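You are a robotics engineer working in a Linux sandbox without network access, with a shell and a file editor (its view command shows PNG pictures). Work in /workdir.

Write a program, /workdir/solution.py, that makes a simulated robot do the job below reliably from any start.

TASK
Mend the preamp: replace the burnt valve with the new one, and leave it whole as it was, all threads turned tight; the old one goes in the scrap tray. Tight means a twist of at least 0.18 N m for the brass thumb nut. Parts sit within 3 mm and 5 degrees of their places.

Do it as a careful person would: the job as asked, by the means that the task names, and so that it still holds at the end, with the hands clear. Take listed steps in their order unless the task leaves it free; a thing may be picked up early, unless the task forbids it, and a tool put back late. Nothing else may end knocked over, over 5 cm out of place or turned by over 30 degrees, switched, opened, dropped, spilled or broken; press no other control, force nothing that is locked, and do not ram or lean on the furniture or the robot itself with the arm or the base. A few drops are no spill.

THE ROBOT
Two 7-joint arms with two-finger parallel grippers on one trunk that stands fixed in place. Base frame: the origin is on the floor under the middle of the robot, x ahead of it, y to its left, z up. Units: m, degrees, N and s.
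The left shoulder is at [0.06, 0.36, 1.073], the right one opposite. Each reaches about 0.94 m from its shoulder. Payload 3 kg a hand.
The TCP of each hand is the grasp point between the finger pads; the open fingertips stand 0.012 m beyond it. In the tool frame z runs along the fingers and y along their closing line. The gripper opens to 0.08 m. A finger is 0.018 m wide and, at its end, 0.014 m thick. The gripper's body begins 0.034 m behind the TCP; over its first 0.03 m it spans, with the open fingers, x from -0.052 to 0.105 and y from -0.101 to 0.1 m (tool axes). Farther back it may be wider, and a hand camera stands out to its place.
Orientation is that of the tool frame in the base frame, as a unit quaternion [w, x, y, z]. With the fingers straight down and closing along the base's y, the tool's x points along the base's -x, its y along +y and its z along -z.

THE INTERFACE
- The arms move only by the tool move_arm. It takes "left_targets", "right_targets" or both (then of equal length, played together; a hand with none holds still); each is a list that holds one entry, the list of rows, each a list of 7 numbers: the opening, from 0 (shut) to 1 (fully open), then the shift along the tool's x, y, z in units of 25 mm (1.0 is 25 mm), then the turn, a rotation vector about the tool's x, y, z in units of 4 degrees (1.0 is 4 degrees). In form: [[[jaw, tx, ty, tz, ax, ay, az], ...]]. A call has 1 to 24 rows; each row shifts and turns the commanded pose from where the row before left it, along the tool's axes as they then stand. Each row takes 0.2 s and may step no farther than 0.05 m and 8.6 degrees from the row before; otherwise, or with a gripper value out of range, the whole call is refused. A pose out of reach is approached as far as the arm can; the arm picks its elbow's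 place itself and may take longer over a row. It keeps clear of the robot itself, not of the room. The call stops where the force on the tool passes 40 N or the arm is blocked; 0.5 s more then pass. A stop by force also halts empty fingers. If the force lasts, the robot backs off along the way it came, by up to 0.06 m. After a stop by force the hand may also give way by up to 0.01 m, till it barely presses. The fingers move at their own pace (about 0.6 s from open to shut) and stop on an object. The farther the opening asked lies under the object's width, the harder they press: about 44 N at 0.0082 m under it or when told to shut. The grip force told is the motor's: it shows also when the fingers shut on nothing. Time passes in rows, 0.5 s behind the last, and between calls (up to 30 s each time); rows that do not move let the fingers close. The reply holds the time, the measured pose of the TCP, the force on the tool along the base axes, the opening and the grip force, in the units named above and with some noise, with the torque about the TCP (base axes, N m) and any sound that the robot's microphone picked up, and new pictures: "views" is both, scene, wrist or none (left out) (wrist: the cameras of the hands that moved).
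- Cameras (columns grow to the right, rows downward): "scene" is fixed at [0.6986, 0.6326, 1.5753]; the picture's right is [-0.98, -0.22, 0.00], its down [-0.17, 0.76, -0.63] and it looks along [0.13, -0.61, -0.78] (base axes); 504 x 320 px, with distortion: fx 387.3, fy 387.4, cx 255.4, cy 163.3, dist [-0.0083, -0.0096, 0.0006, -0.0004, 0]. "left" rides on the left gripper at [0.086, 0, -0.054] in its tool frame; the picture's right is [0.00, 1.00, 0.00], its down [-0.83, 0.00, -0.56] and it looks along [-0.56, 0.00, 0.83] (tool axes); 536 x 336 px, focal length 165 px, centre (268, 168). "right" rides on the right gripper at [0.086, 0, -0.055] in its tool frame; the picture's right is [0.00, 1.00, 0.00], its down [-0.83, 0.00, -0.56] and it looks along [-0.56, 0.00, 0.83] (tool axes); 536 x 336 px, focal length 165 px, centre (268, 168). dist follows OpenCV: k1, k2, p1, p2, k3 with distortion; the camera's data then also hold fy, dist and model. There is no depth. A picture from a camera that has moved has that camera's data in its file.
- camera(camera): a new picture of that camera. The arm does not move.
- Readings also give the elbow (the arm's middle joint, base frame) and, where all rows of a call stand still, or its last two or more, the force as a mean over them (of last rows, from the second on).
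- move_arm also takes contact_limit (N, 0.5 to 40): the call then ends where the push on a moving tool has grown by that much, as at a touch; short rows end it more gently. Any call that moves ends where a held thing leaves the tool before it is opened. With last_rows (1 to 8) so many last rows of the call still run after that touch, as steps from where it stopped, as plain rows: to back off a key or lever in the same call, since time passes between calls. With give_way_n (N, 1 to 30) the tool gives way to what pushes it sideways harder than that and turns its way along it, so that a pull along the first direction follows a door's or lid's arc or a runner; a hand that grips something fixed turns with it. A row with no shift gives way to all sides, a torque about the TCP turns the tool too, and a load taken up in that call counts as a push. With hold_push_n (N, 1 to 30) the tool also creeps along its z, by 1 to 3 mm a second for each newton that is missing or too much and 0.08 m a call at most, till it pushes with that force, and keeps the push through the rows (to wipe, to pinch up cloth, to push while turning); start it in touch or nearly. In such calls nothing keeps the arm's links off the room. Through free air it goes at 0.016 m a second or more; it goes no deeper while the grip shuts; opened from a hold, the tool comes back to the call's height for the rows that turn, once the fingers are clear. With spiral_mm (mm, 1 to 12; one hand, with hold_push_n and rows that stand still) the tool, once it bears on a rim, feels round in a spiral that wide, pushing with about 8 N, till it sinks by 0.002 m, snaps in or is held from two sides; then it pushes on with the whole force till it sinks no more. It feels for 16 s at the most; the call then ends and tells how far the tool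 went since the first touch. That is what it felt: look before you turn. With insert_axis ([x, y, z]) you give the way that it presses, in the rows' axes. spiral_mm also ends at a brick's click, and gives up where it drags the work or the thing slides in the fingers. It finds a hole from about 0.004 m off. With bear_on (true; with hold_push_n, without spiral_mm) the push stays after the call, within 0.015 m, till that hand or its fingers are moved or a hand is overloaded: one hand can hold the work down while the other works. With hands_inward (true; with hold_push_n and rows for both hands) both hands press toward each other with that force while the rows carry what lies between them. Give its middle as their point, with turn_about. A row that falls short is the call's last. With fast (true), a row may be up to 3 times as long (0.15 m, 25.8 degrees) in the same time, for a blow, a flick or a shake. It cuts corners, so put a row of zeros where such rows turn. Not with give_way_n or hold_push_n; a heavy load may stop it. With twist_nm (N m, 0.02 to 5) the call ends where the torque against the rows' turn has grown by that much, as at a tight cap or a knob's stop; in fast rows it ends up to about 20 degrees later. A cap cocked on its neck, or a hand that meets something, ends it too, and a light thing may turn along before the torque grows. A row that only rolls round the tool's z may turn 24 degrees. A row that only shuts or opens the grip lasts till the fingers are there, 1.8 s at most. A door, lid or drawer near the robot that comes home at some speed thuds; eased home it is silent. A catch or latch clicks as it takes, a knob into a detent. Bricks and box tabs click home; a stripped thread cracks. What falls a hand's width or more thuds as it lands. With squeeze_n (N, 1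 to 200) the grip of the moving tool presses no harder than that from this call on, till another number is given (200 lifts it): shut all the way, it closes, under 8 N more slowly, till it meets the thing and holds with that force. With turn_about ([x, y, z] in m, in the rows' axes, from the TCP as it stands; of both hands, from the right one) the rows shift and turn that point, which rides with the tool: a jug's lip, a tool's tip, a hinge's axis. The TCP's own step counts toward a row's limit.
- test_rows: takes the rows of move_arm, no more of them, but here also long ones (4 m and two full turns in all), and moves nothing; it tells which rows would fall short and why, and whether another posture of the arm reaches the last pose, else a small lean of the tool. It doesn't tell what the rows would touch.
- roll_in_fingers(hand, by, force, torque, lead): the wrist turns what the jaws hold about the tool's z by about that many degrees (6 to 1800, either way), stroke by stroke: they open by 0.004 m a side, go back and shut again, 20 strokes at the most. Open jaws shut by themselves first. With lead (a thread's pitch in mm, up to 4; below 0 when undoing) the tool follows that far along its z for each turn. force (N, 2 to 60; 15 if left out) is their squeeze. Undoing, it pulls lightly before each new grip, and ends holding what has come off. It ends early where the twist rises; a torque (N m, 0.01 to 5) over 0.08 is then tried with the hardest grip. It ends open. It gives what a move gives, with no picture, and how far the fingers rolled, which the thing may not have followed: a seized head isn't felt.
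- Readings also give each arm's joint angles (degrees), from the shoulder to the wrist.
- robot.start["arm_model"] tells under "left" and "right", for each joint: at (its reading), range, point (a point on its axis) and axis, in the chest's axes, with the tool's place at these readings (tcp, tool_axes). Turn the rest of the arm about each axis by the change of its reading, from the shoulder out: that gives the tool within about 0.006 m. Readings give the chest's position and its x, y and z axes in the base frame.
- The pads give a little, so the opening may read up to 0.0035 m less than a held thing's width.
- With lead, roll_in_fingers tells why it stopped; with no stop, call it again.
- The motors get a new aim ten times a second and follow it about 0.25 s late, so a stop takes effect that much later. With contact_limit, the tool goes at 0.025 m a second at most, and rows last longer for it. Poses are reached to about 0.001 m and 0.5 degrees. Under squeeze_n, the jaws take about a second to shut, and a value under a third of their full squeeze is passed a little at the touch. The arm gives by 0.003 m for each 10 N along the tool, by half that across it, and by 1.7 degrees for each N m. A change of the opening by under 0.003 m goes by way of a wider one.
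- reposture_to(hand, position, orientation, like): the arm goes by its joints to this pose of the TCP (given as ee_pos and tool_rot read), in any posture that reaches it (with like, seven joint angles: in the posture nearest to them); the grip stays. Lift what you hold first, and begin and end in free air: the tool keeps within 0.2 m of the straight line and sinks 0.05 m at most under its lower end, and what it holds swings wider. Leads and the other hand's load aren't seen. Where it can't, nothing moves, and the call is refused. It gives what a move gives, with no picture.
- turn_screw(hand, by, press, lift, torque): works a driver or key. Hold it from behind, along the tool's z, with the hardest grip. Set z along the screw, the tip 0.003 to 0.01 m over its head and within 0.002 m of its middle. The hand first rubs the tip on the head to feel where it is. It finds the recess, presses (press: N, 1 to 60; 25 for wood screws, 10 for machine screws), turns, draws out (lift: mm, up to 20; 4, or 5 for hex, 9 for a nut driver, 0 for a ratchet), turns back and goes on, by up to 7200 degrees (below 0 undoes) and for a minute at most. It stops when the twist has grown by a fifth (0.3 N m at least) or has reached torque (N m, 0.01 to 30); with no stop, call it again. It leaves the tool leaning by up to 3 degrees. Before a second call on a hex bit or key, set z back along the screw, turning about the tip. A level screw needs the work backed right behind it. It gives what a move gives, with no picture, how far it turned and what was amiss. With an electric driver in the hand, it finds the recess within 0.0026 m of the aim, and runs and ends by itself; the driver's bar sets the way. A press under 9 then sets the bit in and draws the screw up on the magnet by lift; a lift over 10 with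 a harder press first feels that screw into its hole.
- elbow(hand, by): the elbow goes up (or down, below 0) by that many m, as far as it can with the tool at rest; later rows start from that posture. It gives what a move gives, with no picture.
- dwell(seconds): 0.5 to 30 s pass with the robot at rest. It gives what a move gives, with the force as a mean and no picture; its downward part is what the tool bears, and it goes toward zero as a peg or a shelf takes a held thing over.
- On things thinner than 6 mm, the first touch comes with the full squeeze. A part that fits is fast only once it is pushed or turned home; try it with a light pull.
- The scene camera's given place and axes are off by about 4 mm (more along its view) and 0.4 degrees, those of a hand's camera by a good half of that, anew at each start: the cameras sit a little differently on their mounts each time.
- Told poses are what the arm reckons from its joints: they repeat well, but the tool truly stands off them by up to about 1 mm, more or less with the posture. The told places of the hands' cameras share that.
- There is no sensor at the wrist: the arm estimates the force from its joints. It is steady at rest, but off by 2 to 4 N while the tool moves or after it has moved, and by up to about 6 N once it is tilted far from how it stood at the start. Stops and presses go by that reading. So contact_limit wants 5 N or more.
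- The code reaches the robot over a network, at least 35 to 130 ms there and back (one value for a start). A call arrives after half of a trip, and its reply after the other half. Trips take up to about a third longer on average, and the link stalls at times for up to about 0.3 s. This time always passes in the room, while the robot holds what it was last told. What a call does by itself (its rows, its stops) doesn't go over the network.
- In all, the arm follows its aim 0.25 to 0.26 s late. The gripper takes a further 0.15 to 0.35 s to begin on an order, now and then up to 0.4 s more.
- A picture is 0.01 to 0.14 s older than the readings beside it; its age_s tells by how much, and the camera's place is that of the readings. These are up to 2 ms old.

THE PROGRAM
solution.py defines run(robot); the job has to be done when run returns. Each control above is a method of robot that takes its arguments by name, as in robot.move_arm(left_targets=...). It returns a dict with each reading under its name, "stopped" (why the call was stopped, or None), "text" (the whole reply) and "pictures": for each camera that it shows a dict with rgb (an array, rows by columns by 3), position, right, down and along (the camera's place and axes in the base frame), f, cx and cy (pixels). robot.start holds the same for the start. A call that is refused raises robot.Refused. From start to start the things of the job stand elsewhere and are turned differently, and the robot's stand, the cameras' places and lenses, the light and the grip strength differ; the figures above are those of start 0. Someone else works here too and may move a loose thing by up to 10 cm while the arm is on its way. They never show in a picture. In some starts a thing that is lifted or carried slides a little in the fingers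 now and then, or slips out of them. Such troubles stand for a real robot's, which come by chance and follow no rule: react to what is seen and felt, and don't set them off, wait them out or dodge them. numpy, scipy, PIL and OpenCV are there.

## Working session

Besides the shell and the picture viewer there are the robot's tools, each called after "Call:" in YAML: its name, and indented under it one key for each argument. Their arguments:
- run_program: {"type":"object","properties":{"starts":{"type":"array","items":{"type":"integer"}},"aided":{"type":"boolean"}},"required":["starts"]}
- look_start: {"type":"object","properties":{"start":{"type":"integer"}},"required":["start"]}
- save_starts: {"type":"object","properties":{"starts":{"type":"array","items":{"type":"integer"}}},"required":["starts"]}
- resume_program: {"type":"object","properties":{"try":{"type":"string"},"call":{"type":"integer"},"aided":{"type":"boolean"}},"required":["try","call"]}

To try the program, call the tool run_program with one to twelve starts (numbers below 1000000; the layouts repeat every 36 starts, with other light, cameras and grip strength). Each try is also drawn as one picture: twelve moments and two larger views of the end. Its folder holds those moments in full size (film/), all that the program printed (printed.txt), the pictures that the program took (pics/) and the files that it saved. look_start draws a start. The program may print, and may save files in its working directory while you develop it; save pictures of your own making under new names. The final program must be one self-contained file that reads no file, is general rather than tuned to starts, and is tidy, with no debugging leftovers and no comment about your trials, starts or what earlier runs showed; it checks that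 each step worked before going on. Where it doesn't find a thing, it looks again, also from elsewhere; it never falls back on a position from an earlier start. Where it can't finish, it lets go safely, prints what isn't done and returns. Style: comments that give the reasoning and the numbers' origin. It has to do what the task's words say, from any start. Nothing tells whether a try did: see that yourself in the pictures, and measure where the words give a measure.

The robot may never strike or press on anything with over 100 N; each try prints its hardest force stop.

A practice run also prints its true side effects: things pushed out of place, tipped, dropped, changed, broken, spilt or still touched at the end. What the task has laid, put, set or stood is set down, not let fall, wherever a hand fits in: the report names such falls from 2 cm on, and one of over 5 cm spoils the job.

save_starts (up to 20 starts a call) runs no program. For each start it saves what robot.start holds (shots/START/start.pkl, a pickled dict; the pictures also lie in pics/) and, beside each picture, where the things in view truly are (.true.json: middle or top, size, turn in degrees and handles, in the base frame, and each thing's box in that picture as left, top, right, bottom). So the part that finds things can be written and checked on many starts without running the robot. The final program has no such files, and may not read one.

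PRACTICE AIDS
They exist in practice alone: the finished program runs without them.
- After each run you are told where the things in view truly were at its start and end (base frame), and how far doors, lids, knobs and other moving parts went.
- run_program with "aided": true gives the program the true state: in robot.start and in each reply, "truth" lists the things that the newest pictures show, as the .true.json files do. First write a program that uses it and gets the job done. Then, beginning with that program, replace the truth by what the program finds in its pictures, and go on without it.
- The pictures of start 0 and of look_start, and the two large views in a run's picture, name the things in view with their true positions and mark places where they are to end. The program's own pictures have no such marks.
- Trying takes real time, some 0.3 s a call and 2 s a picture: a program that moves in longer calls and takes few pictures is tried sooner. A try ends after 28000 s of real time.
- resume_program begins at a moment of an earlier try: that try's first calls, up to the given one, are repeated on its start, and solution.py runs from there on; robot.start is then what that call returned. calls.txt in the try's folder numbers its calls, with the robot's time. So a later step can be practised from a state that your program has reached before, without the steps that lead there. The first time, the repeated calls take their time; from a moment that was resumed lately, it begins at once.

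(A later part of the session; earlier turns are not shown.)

View /workdir/m2.png

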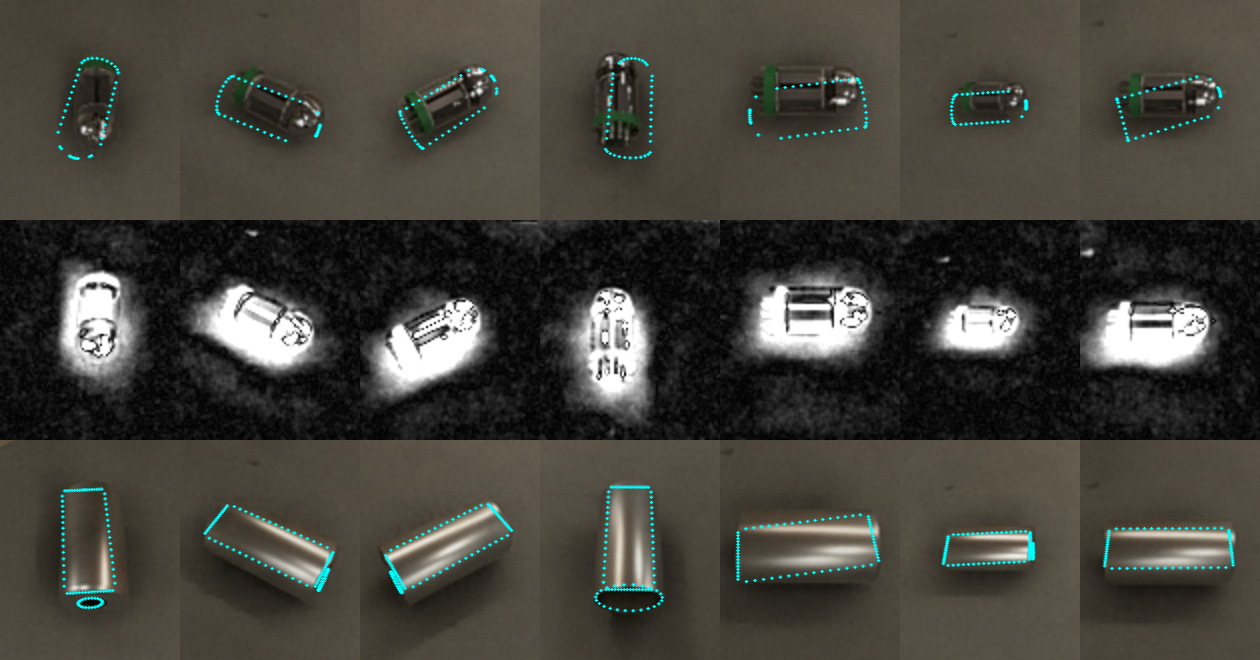

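```bash
cd /workdir && ls && ls dev src && cat dev/mk.sh && cat src/a_base.py src/b_view.py
```

```text
dev
m0.png
m1.png
m2.png
pics
runs
shots
solution.py
src
src_v1
src_v2
src_v3
start0
tr.py
v.png
v2.png
dev:
cal1.py
cal2.py
cal3.py
cal4.py
cal5.py
crop.py
e1.py
e10.py
e11.py
e12.py
e13.py
e14.py
e15.py
e16.py
e17.py
e18.py
e2.py
e3.py
e4.py
e5.py
e6.py
e7.py
e8.py
e9.py
ed.py
fake.py
g2.py
g3.py
g4.py
geo.py
k1.py
k2.py
k3.py
k4.py
kin.py
lg.sh
lib.py
lib2.py
mk.sh
mont.py
pp.sh
r1.py
r10.py
r11.py
r12.py
r13.py
r14.py
r15.py
r16.py
r2.py
r3.py
r4.py
r5.py
r6.py
r7.py
r8.py
r9.py
sh1.py
slides.py
sum.py
vis.py
vt.py
w_log.py
w_truth.py
w_vis.py
x1.py
x2.py
x3.py
x4.py
x5.py
x6.py
x7.py
x8.py
x9.py
x_adopt.py

src:
a_base.py
b_view.py
c_arm.py
d_things.py
e_job.py
f_run.py
#!/bin/bash
cd /workdir; cat src/a_base.py src/b_view.py src/c_arm.py src/d_things.py src/e_job.py "$@" > solution.py; python -m pyflakes solution.py 2>/dev/null; python -c "import ast;ast.parse(open('solution.py').read())"; wc -l solution.py
"""Mends a valve preamp: takes off nuts, cage and shield can, swaps the valve and builds it all up again.

The left hand does the work on the preamp; the right one only takes the burnt valve to the scrap tray. Each thing is
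found by its outline in a hand camera's picture just before it is needed, and each step is checked by the fingers'
opening, by touch or by sound. Lengths are in m, angles in degrees and points in the base frame unless said otherwise.
"""
import cv2
import numpy as np
from scipy.ndimage import map_coordinates
from scipy.optimize import least_squares
from scipy.spatial.transform import Rotation

UP = np.array([0.0, 0.0, 1.0])
TABLE = 0.72  # Height of the table top, measured by touch.
DECK = 0.776  # Height of the preamp's top, likewise.
STUD = 0.066  # Each of the two studs stands this far to the side of the valve's socket.
FLAT = 45  # A thumb nut has eight flats.
THREAD = 48  # Six turns, counted in flats, take a nut from the top of its stud down to the cage's flange.
HIGHEST_YAW = 110  # Over the preamp, the left wrist's last joint reaches its limit just beyond this.
RIGHTING = (25, -52)  # The leans at which first the camera, then the housing of a hand all but touch the table.
IN_RING = (0, 0, 0.005)  # The new valve's foot in the frame of its tray.


def spin(yaw):
    """Rotation about the vertical by yaw degrees."""
    c, s = np.cos(np.radians(yaw)), np.sin(np.radians(yaw))
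    return np.array([[c, -s, 0.0], [s, c, 0.0], [0.0, 0.0, 1.0]])


def pitch(angle):
    """Rotation about y that tips the vertical toward -x by that many degrees."""
    return Rotation.from_euler('y', -angle, degrees=True).as_matrix()


def wrap(angle, period=360.0):
    return (angle + period / 2) % period - period / 2


def bearing(vector):
    return np.degrees(np.arctan2(vector[..., 1], vector[..., 0]))


def at_height(point, z):
    return np.array([point[0], point[1], z])


def apart(a, b):
    """Distance between points as seen from above."""
    return np.linalg.norm(np.asarray(a)[..., :2] - np.asarray(b)[..., :2], axis=-1)


def table_grid(step):
    """Points on the table, from its front edge to the leaflet and the tools at its back."""
    x, y = np.meshgrid(np.arange(0.56, 0.95, step), np.arange(-0.48, 0.68, step))
    return np.stack([x.ravel(), y.ravel(), np.full(x.size, TABLE)], 1)


class Place:
    """Where a thing stands: the middle of its foot and its yaw. Its own x points to its back, its y to its left.

    tilt is how far a part has toppled toward its front, or None while that is not known.
    """

    def __init__(self, point, yaw=0.0, tilt=0):
        self.point, self.yaw, self.tilt = np.array(point, float), float(yaw), tilt

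    def to_base(self, local):
        return np.asarray(local, float) @ spin(self.yaw).T + self.point

    def to_local(self, points):
        return (np.asarray(points, float) - self.point) @ spin(self.yaw)

    def nudged(self, change):
        """This place shifted along x and y (mm) and turned (degrees)."""
        return Place(self.point + [change[0] / 1000, change[1] / 1000, 0], self.yaw + change[2], self.tilt)


# ---------------------------------------------------------------- Seeing ----

RED, ORANGE, BRASS, GREEN, DARK, LIGHT, ODD = range(7)


class View:
    """A hand camera's picture as colour maps, with its geometry. The fingers begin at last_row."""

    def __init__(self, picture, last_row, mount_error):
        self.picture, self.last_row = picture, last_row
        self.correct(mount_error)
        rgb = cv2.GaussianBlur(picture['rgb'].astype(np.float32), (0, 0), 0.6)
        grey = self.table_colour(rgb)
        red, green, blue = np.moveaxis(rgb / grey, -1, 0)
        warm, yellow, bright = red - green, green - blue, (red + green + blue) / 3
        around = cv2.medianBlur(np.ascontiguousarray(picture['rgb'], np.uint8), 61)
        # Each map is about 0 on the table and 1 or more on what it is named for; ODD is unlike its surroundings.
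        self.maps = np.stack([np.maximum(warm - np.maximum(yellow, 0), 0) / 0.3,
                              np.maximum(np.minimum(warm, 2 * yellow), 0) / 0.5,
                              np.clip((np.minimum(red, green) - blue) / (green + 0.1) / 0.4, 0, 1),
                              np.maximum(-warm, 0) / 0.12,
                              (1 - bright) / 0.5,
                              np.log(np.clip(bright, 0.3, 1.25)) / 0.3,
                              np.abs((rgb - around) / grey).max(-1) / 0.3])

    def table_colour(self, rgb):
        """The commonest tint on the table's plane. The table is grey, so this takes out exposure and colour cast."""
        points = table_grid(0.005)
        pixels = self.project(points[self.sees(points)]).round().astype(int)
        found = rgb[pixels[:, 1], pixels[:, 0]] + 1
        tints = np.diff(np.log(found))
        plain = np.ones(len(found), bool)
        for tolerance in (0.2, 0.1, 0.06):
            off = np.abs(tints - np.median(tints[plain], 0)).max(1)
            plain = off <= max(tolerance, off.min())
        return np.median(found[plain], 0)

    def correct(self, mount_error):
        """Shifts (m) and turns (radians) the camera along its own axes from where it is said to be."""
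        given = np.array([self.picture[axis] for axis in ('right', 'down', 'along')], float)
        self.origin = np.array(self.picture['position'], float) + mount_error[:3] @ given
        self.axes = Rotation.from_rotvec(mount_error[3:]).as_matrix() @ given

    def project(self, points):
        ahead = (points - self.origin) @ self.axes.T
        centre = np.array([self.picture['cx'], self.picture['cy']]) - 0.5
        return centre + self.picture['f'] * ahead[..., :2] / np.maximum(ahead[..., 2:], 1e-3)

    def sees(self, points):
        pixel, width = self.project(points), self.picture['rgb'].shape[1]
        return (pixel.min(-1) > 2) & (pixel[..., 0] < width - 3) & (pixel[..., 1] < self.last_row)

    def read(self, colours, pixels):
        where = np.broadcast_arrays(colours, pixels[..., 1], pixels[..., 0])
        return map_coordinates(self.maps, where, order=1, mode='nearest')


def rim(colour, points, rising, faces=(UP, 0)):
    """An edge of a thing: points in its own frame, and the way in which a colour map rises across it.

    It shows when just one of two faces, given by their normals, is turned to the camera. That holds for a silhouette
    and, with one face left out, for a mark on the other.
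    """
    return np.stack(np.broadcast_arrays(colour, points, np.gradient(points, axis=0), rising, *faces), 1)


def line(colour, start, end, rising, faces=(UP, 0), count=10):
    return rim(colour, np.linspace(start, end, count + 2)[1:-1], rising, faces)


def spokes(count, span=(-180, 180), turn=0.0):
    angles = np.radians(np.linspace(*span, 2 * count + 1)[1::2] + turn)
    return np.stack([np.cos(angles), np.sin(angles), 0 * angles], 1)


def arc(colour, radius, z, rising, faces=(UP, 0), span=(-180, 180), count=24):
    """Part of a level circle. The colour rises 'in', 'out' or 'down'."""
    out = spokes(count, span)
    return rim(colour, radius * out + z * UP, {'in': -out, 'out': out, 'down': -UP}[rising], faces)


def rectangle(colour, front, back, right, left, z, count=12):
    sides = [((front, right, z), (front, left, z), (1, 0, 0)), ((back, right, z), (back, left, z), (-1, 0, 0)),
             ((front, right, z), (back, right, z), (0, 1, 0)), ((front, left, z), (back, left, z), (0, -1, 0))]
    return np.vstack([line(colour, *side, count=count) for side in sides])


def walled(rims, depth):
    """Level rims along the top of a wall. Where that is turned to the camera, the colour ends at its foot instead."""
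    top, foot = rims.copy(), rims.copy()
    top[:, 5], foot[:, 4], foot[:, 5] = -rims[:, 3], -rims[:, 3], -UP
    foot[:, 1] -= depth * UP
    return np.vstack([top, foot])


def turned(colour, profile):
    """The silhouette of a round thing, from the (radius, height) corners of its convex profile, foot first."""
    steps = np.diff(profile, axis=0)
    slopes = [(0, -1), *(steps[:, ::-1] * [1, -1] / np.linalg.norm(steps, axis=1)[:, None]), (0, 1)]
    normals = [outward * spokes(24) + upward * UP for outward, upward in slopes]
    rims = [rim(colour, radius * spokes(24) + z * UP, -(below + above) / 2, (below, above))
            for (radius, z), below, above in zip(profile, normals, normals[1:])]
    for (radius, z), (wider, higher) in zip(profile, steps):
        if wider == 0:
            rims += [line(colour, radius * out + z * UP, radius * out + (z + higher) * UP, -out, faces,
                          2 + int(higher / 0.005))
                     for out, *faces in zip(spokes(12), spokes(12, turn=-15), spokes(12, turn=15))]
    return np.vstack(rims)


def toppled(rims, tilt, waist):
    """The rims of a thing that has tipped toward its front, with the point at height waist over the origin."""
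    rims = np.vstack(rims)
    rims[:, 1] -= waist * UP
    rims[:, 1:] = rims[:, 1:] @ pitch(tilt).T
    rims[:, 1] -= rims[:, 1, 2].min() * UP
    return rims


class Outline:
    """How a thing is known in a picture: by its rims, of which the share `sure` must show.

    It is sought on a grid of `step` at the given yaws. A round thing has none: its x points away from the camera.
    `slack` is how far its rims may be off, where that is more than a pixel.
    """

    def __init__(self, rims, step, sure, yaws=None, slack=0.0, tilt=0):
        self.step, self.sure, self.yaws, self.slack, self.tilt = step, sure, yaws, slack, tilt
        self.rims = np.vstack(rims)

    def seen_from(self, eye):
        """Which rim points show to a camera at eye (in the thing's frame)."""
        points, faces = self.rims[:, 1], self.rims[:, 4:]
        facing = np.einsum('...i,nfi->...nf', eye, faces) > np.einsum('ni,nfi->nf', points, faces)
        return facing[..., 0] != facing[..., 1]

    def scan(self, view, grid):
        """A rough search: the five places on the grid where the colours change most as the rims say."""
        if not len(grid):
            return []
        options = [bearing(grid - view.origin)] if self.yaws is None else [np.full(len(grid), y) for y in self.yaws]
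        scores, rims = [], self.rims[1::3]
        for yaws in options:
            turn = Rotation.from_rotvec(np.radians(yaws)[:, None] * UP).as_matrix()
            spot, shown = np.nonzero(self.seen_from(np.einsum('gi,gij->gj', view.origin - grid, turn))[:, 1::3])
            high, low = (grid[spot] + np.einsum('nij,nj->ni', turn[spot], (rims[:, 1] + shift * rims[:, 3])[shown])
                         for shift in (0.7 * self.step, -0.7 * self.step))
            colours = rims[shown, 0, 0]
            rise = view.read(colours, view.project(high)) - view.read(colours, view.project(low))
            scores.append(np.bincount(spot, np.clip(rise, -0.7, 0.7) * view.sees(low)) / np.bincount(spot))
        scores, options, places = np.array(scores), np.array(options), []
        for _ in range(5):
            option, spot = np.unravel_index(scores.argmax(), scores.shape)
            places.append(Place(grid[spot], options[option, spot], self.tilt))
            alike = (np.linalg.norm(grid - grid[spot], axis=1) < 0.015) & (abs(wrap(options - places[-1].yaw)) < 50)
            scores[alike] = -1
        return places

    def trace(self, view, place, span):
        """Seeks the steepest rise within span pixels of each rim point, across its rim.

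        Gives a row for each edge found (the rim's point, the edge's pixel, its normal) and how many were to be found.
        """
        colours, local, ahead, rising = np.moveaxis(self.rims[self.seen_from(place.to_local(view.origin)), :4], 1, 0)
        pixel, along, across = (view.project(place.to_base(local + step)) for step in (0, 0.1 * ahead, 0.001 * rising))
        normal = (along - pixel)[:, ::-1] * [1, -1]
        normal *= (np.sign((normal * (across - pixel)).sum(1)) / (np.linalg.norm(normal, axis=1) + 1e-9))[:, None]
        offsets = np.arange(-span - 1.5, span + 1.6, 0.25)
        profile = view.read(colours[:, :1], pixel[:, None] + offsets[:, None] * normal[:, None])
        # An edge is placed by its slope over 1.5 px and judged by its rise over 3 px, the width of the lens's blur.
        slope, rise = profile[:, 9:-3] - profile[:, 3:-9], profile[:, 12:] - profile[:, :-12]
        peak, seen = slope.argmax(1), view.sees(place.to_base(local))
        good = seen & (rise[np.arange(len(peak)), peak] > 0.3) & (peak > 0) & (peak < slope.shape[1] - 1)
        # A thing that is mostly out of the picture must not pass on the little that is left of it.
        due = max(seen.sum(), 0.6 * len(seen))
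        return np.hstack([local, pixel + offsets[6 + peak][:, None] * normal, normal])[good], due

    def fit(self, view, guess):
        """Moves a guessed place onto the picture's edges. Gives the share of the rims that then show, and the place."""
        turns = self.yaws is not None
        place = Place(guess.point, guess.yaw if turns else bearing(guess.point - view.origin), self.tilt)
        pixels = max(1.0, self.slack * view.picture['f'] / np.linalg.norm(guess.point - view.origin))
        for span in (5, 3, 2):
            edges, due = self.trace(view, place, span * pixels)
            if len(edges) < 10:
                return 0.0, place
            change = least_squares(lambda c: np.append(misses(view, place.nudged(c * [1, 1, turns]), edges), 0.02 * c),
                                   np.zeros(3), loss='cauchy', f_scale=0.7 * pixels).x
            place = place.nudged(change)
        return (np.abs(misses(view, place, edges)) < 1.2 * pixels).sum() / due, place


def misses(view, place, edges):
    """Distances in pixels between the rim points of a thing at this place and the edges traced for them."""
    return ((view.project(place.to_base(edges[:, :3])) - edges[:, 3:5]) * edges[:, 5:]).sum(1)


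def calibrate(views, outline, place):
    """Finds how the camera truly sits on the hand: only then do its views of one thing from all sides agree.

    Gives the mount's error and the median miss in pixels that is left.
    """
    usual = np.array([0.002] * 3 + [np.radians(0.25)] * 3)  # The stated error of a hand camera's mount.

    def apply(guess):
        for view in views:
            view.correct(guess[:6] * usual)
        return place.nudged(guess[6:])

    def errors(guess, edges):
        moved = apply(guess)
        return np.concatenate([misses(view, moved, seen) for view, seen in zip(views, edges)] + [0.5 * guess[:6]])

    best = np.zeros(9)
    for span in (6, 3, 2):
        found = apply(best)
        edges = [outline.trace(view, found, span)[0] for view in views]
        result = least_squares(errors, best, args=(edges,), loss='cauchy', f_scale=0.5)
        best = result.x
    return best[:6] * usual, np.median(np.abs(result.fun))
```

```bash
cd /workdir && cat src/c_arm.py src/d_things.py
```

```text
# ---------------------------------------------------------------- The arms ----

class Setback(Exception):
    """A step did not work; it can be tried again."""


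def needed(pose):
    if pose is None:
        raise Setback('there is no room for the hand')
    return pose


def tool_axes(yaw, lean):
    """Fingers down, the hand's camera looking along yaw; lean swings the fingertips that way too."""
    return spin(yaw) @ pitch(lean) @ np.diag([-1.0, 1.0, -1.0])


def plate(x0, x1, y0, y1, z):
    """A level rectangle as points, close enough together that no stud or wall slips between them unseen."""
    xs, ys = (np.linspace(a, b, int(abs(b - a) / 0.012) + 2) for a, b in ((x0, x1), (y0, y1)))
    return np.array([(x, y, z) for x in xs for y in ys])


class Arm:
    """One arm. Rows are steps from the pose last commanded, so that pose (the aim) is kept beside the measured one."""

    def __init__(self, robot, side, rest, usual_lean):
        self.robot, self.side, self.rest, self.usual_lean = robot, side, np.array(rest), usual_lean
        self.shoulder = np.array([0.06, 0.36 if side == 'left' else -0.36, 1.073])
        self.mount_error = np.zeros(6)
        self.held, self.held_yaw, self.dropped = None, 0.0, None
        self.yaw, self.lean, self.sounds = 0.0, usual_lean, []
        self.read(robot.start)
        self.jaw = min(self.gap, 0.08)
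        self.adopt_measured()

    def read(self, reply):
        w, x, y, z = reply[self.side + '_tool_rot']
        self.position, self.axes = np.array(reply[self.side + '_ee_pos']), Rotation.from_quat([x, y, z, w]).as_matrix()
        self.gap, self.stopped = reply[self.side + '_finger_gap'], reply.get('stopped') or ''
        self.sounds += [sound for sound in ('pop', 'snap') if sound in str(reply.get('heard'))]

    def adopt_measured(self):
        self.aim, self.aim_axes = self.position.copy(), self.axes
        self.yaw += wrap(bearing(self.axes[:, 1]) - 90 - self.yaw)

    def reaches(self, point, yaw):
        """The wrist lies 0.21 m behind the TCP and, by the arm's model, gets 0.8 m from the shoulder."""
        return np.linalg.norm(point - 0.21 * tool_axes(yaw, self.lean)[:, 2] - self.shoulder) < 0.803

    def underside(self, jaw):
        """Points on the underside of the hand and of its load, from the TCP, with the hand at yaw 0."""
        hand = [plate(-0.02, 0.02, -0.103, 0.103, -0.034),  # The bar on which the fingers run.
                plate(-0.052, -0.029, -0.021, 0.021, -0.045),  # The housing behind it.
                plate(0.064, 0.106, -0.021, 0.021, -0.038)]  # The camera.
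        for side in (1, -1):
            hand += [plate(-0.009, 0.009, side * jaw / 2, side * (jaw / 2 + 0.015), 0.012),
                     plate(-0.011, 0.011, side * jaw / 2, side * (jaw / 2 + 0.027), -0.007)]
        points = [np.vstack(hand) @ tool_axes(0, self.lean).T]
        if self.held:
            # Counted 5 mm short, so that the pose in which it stands on its foot is a free one.
            points += [plate(*block[:4], 0.005 - self.held.grip) @ spin(self.held_yaw).T for block in self.held.blocks]
        return np.vstack(points)

    def row_to(self, jaw, point, yaw):
        """The row that takes the aim to this pose. A tilt too large for one row is left for the next ones."""
        turn = np.degrees(Rotation.from_matrix(self.aim_axes.T @ tool_axes(yaw, self.lean)).as_rotvec())
        if np.hypot(*turn[:2]) > 1e-6:
            turn *= min(1.0, 8.5 / np.linalg.norm(turn))
        shift = self.aim_axes.T @ (point - self.aim)
        self.aim_axes = self.aim_axes @ Rotation.from_rotvec(np.radians(turn)).as_matrix()
        self.jaw, self.aim, self.yaw = jaw, np.array(point), yaw
        return np.round([jaw / 0.08, *shift / 0.025, *turn / 4], 9).tolist()

    def play(self, way, **options):
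        """Goes through (jaw, point, yaw) waypoints, a row each. Tells whether a stop ended that early."""
        for first in range(0, len(way), 24):
            start, rows = self.aim, [self.row_to(*waypoint) for waypoint in way[first:first + 24]]
            try:
                self.read(self.robot.move_arm(**{self.side + '_targets': [rows]}, **options))
            except self.robot.Refused as refusal:
                self.adopt_measured()
                raise Setback(f'a move was refused: {refusal}')
            fell_short = np.linalg.norm(self.position - self.aim) > 0.008 or \
                Rotation.from_matrix(self.axes.T @ self.aim_axes).magnitude() > np.radians(3)
            # After a touch the robot keeps its aim on the line of the rows; after other stops it takes the true pose.
            if "on the row's line" in self.stopped:
                course = self.aim - start
                self.aim = start + course * ((self.position - start) @ course) / (course @ course + 1e-12)
            elif self.stopped or fell_short or 'hold_push_n' in options:
                self.adopt_measured()
            if self.held and (self.gap < self.held.width - 0.008 or 'left the tool' in self.stopped):
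                self.held, self.dropped = None, self.held
                raise Setback(f'the {self.dropped.name} slipped out of the fingers')
            if self.stopped:
                return True
        return False

    def move(self, point=None, yaw=None, jaw=None, step=0.035, turn=7.0, **options):
        """A straight move, in rows of at most step m and turn degrees; what is left out stays as it is."""
        point = self.aim if point is None else np.asarray(point, float)
        yaw, jaw = self.yaw if yaw is None else yaw, self.jaw if jaw is None else jaw
        tilt = np.degrees(Rotation.from_matrix(self.aim_axes.T @ tool_axes(self.yaw, self.lean)).magnitude())
        rows = max(np.linalg.norm(point - self.aim) / step, (abs(yaw - self.yaw) + tilt) / turn)
        shares = np.linspace(0, 1, max(1, int(np.ceil(rows - 1e-3))) + 1)[1:]
        return self.play([(jaw, self.aim + s * (point - self.aim), self.yaw + s * (yaw - self.yaw)) for s in shares],
                         **options)

    def approach(self, point):
        """Goes slowly down to a point in free air and makes good what the aim had drifted. Tells whether it touched.

        A press leaves the robot's own aim a few mm from where the hand stood, and no reading tells by how much.
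        """
        touched = self.move(point, step=0.005, contact_limit=8)
        if not touched and np.linalg.norm(self.position - point) > 0.0005:
            yaw = self.yaw
            self.adopt_measured()
            touched = self.move(point, yaw, contact_limit=8)
        return touched

    def touch_down(self, lowest):
        """Sinks at 10 mm a second till it touches; 5 N is the least that the force estimate can tell."""
        return self.move(at_height(self.aim, lowest), step=0.002, contact_limit=5)

    def press(self, force, **options):
        self.play([(self.jaw, self.aim, self.yaw)] * 2, hold_push_n=force, **options)

    def look(self):
        picture = self.robot.camera(camera=self.side)['pictures'][self.side]
        view = View(picture, picture['rgb'].shape[0] - 3, self.mount_error)
        view.last_row = view.project(self.position + self.axes @ [0.011, 0, 0.014])[1]
        return view


# ---------------------------------------------------------------- The things ----
# Sizes were measured on the things themselves, in the hand camera's pictures and by touch.

class Thing:
    """Something on the table. blocks are the (front, back, right, left, top) boxes that it fills, in its own frame.

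    It has an outline for each way in which it can rest, the upright one first. Upright, it looks the same again
    when turned by period; a round thing has none.
    """

    def __init__(self, name, blocks, outlines, period=None):
        self.name, self.upright_blocks, self.outlines, self.period = name, blocks, outlines, period
        self.spot = self.holder = self.seat = None

    @property
    def place(self):
        return Place(self.holder.place.to_base(self.seat), self.holder.place.yaw) if self.holder else self.spot

    @property
    def blocks(self):
        return self.upright_blocks

    def stand(self, place):
        self.spot, self.holder = place, None

    def sit(self, holder, seat):
        self.holder, self.seat = holder, np.array(seat, float)


class Part(Thing):
    """A thing to be gripped.

    width: between the pads. waist: how far over its foot the TCP takes it. home: its foot in the preamp's frame.
    lip: how much higher it stands if it misses its seat. push: the force that seats it.
    parking: where on the table it is least in the way of the later steps.
    """

    def __init__(self, name, blocks, outlines, width, waist, home, lip, push, parking, period=None):
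        super().__init__(name, blocks, outlines, period)
        self.width, self.waist, self.home, self.lip, self.push = width, waist, np.array(home, float), lip, push
        self.parking = parking
        self.opening = min(width + 0.026, 0.08)
        self.tilt = 0  # Kept also while it is in the hand.
        self.engaged = 0  # For a nut: by how many flats it is screwed on.

    @property
    def blocks(self):
        if not self.tilt:
            return self.upright_blocks
        return [(min(front, self.waist - top), self.waist, right, left, self.width / 2 + back)
                for front, back, right, left, top in self.upright_blocks]

    @property
    def grip(self):
        """The TCP's height over the ground: at most 2 cm down a fallen part, and with the fingertips clear."""
        return max(self.width - 0.02 if self.tilt else self.waist, 0.018)

    def stand(self, place):
        super().stand(place)
        self.tilt = place.tilt if place else self.tilt

    def sit(self, holder, seat):
        super().sit(holder, seat)
        self.tilt = 0


def fallen(rims, tilt=90, step=0.004, slack=0.0):
    """The outline of a part that has toppled."""
    return Outline(rims, step, 0.65, range(0, 360, 15) if tilt % 180 else None, slack, tilt)


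def frame(half_x, half_y, top):
    """The four walls of a tray as blocks."""
    return [(x - 0.003, x + 0.003, -half_y, half_y, top) for x in (0.003 - half_x, half_x - 0.003)] + \
        [(-half_x, half_x, y - 0.003, y + 0.003, top) for y in (0.003 - half_y, half_y - 0.003)]


def square(half, top, y=0.0):
    return -half, half, y - half, y + half, top


def make_preamp():
    """Its frame lies on the red deck, in the middle of the valve's socket."""
    blocks = [(-0.042, 0.108, -0.145, 0.105, 0),  # The chassis.
              (-0.06, -0.042, -0.115, 0, -0.017),  # The knobs.
              (0.044, 0.099, -0.136, -0.066, 0.058),  # The transformer.
              (0.064, 0.092, 0.058, 0.086, 0.046),  # The capacitor.
              square(0.018, 0.012), square(0.003, 0.012, STUD), square(0.003, 0.012, -STUD)]
    # The front panel is cream; the other faces are as red as the deck.
    front, others = np.split(rectangle(RED, -0.0412, 0.108, -0.145, 0.105, 0, 30), [30])
    return Thing('preamp', blocks, [Outline([front, walled(others, 0.05)], 0.008, 0.55, range(-48, 49, 6))], 360)


def make_spare_tray():
    """A square of green felt with a black ring that holds the new valve."""
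    rims = [rectangle(GREEN, -0.042, 0.042, -0.042, 0.042, 0.005), walled(arc(GREEN, 0.021, 0.005, 'out'), -0.014)]
    return Thing('spare valve tray', [*frame(0.05, 0.05, 0.012), square(0.021, 0.019)],
                 [Outline(rims, 0.006, 0.45, range(-45, 45, 10))], 90)


def make_scrap_tray():
    edge = walled(rectangle(ORANGE, -0.05, 0.05, -0.065, 0.065, 0.028), 0.025)
    x, y, _ = edge[:, 1].T
    rims = [edge[(x > -0.049) | (abs(y) > 0.04)]]  # A white label covers the middle of its front.
    # The slack allows for the right hand's camera, which is not calibrated.
    return Thing('scrap tray', frame(0.05, 0.065, 0.028),
                 [Outline(rims, 0.008, 0.65, range(-90, 90, 10), slack=0.003)], 180)


def make_stud():
    """A bright pin that stands out of the cage's black flange."""
    return Thing('stud', [], [Outline([turned(LIGHT, [(0.003, 0.002), (0.003, 0.0125)])], 0.001, 0.6)])


def make_nut(side):
    """A head on a thin collar; fallen, it leans on both, stands on its rim or lies on its head.

    Its home is where its thread begins.
    """
    rims = [turned(BRASS, [(0.007, 0), (0.0131, 0.0075), (0.0131, 0.016)]),
            arc(DARK, 0.0028, 0.016, 'in', count=16), arc(DARK, 0.0028, 0, 'in', (-UP, 0), count=16)]
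    outlines = [Outline(rims, 0.003, 0.75), *(fallen([toppled(rims, tilt, 0.012)], tilt) for tilt in (50, 90, 180))]
    return Part('brass thumb nut', [square(0.013, 0.016)], outlines, width=0.024, waist=0.012,
                home=(0, side * STUD, 0.009), lip=0.004, push=5, parking=(0.62, 0.15 + side * 0.15))


def make_cage():
    """A black box with a flange on each side."""
    rims = [walled(rectangle(DARK, -0.027, 0.027, -0.027, 0.027, 0.07, 8), 0.068)]
    for side in (1, -1):
        rims += [walled(line(DARK, (x, side * 0.04, 0.002), (x, side * 0.082, 0.002), (-np.sign(x), 0, 0)), 0.002)
                 for x in (-0.014, 0.014)]
        rims += [line(DARK, (-0.014, side * 0.082, 0.002), (0.014, side * 0.082, 0.002), (0, -side, 0), count=6)]
    corners = [line(DARK, (0.027 * x, 0.027 * y, 0), (0.027 * x, 0.027 * y, 0.07), (-x, -y, 0), ((x, 0, 0), (0, y, 0)))
               for x in (1, -1) for y in (1, -1)]
    outlines = [Outline(rims, 0.005, 0.6, range(-90, 90, 6)), fallen([toppled(rims + corners, 90, 0.044)], step=0.006)]
    return Part('valve cage', [square(0.027, 0.07), (-0.014, 0.014, -0.082, 0.082, 0.003)], outlines, width=0.054,
                waist=0.044, home=(0, 0, 0), lip=0.013, push=6, parking=(0.62, 0.15), period=180)


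def make_can():
    """Its side mirrors the table. Upright it is known by its bright top and the hole in that; lying, by a band of
    highlights along its back, and the hole or the wide bore tells its ends apart."""
    hole, bore = arc(DARK, 0.0055, 0.0588, 'in'), arc(DARK, 0.015, 0, 'in', (-UP, 0))
    lying = [rectangle(LIGHT, -0.029, 0.029, -0.011, 0.011, 0.025, 16), toppled([hole, bore], 90, 0.029)]
    outlines = [Outline([hole, arc(DARK, 0.015, 0.0588, 'out')], 0.003, 0.6), fallen(lying, step=0.006, slack=0.003)]
    return Part('valve shield can', [square(0.017, 0.058)], outlines, width=0.033, waist=0.029,
                home=(0, 0, 0.002), lip=0.011, push=8, parking=(0.68, 0.39))


def make_valve(name, rims):
    glass = turned(ODD, [(0.0105, 0), (0.0105, 0.041), (0.008, 0.047), (0.003, 0.05)])
    outlines = [Outline(rims, 0.003, 0.62), fallen([toppled([glass], 90, 0.029)])]
    return Part(name, [square(0.011, 0.05)], outlines, width=0.021, waist=0.029,
                home=(0, 0, 0.002), lip=0.011, push=13, parking=(0.62, -0.09))


def make_burnt_valve():
    """A white dome on a dark body."""
    rims = [arc(DARK, 0.0105, 0.0372, 'down', span=(110, 250), count=16)]
    for side in (1, -1):
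        rims += [line(DARK, (0, side * 0.011, 0.012), (0, side * 0.011, 0.028), (0, -side, 0), count=8),
                 line(DARK, (0, side * 0.011, 0.034), (0, side * 0.01, 0.044), (0, side, 0), count=5)]
    return make_valve('burnt valve', rims)


def make_new_valve():
    """Clear glass: little shows but its mirrored dome and its foot."""
    return make_valve('new valve', [arc(ODD, 0.011, 0.041, 'in', span=(-130, 130)),
                                    arc(ODD, 0.0105, 0.0, 'in', span=(120, 240), count=10)])
```

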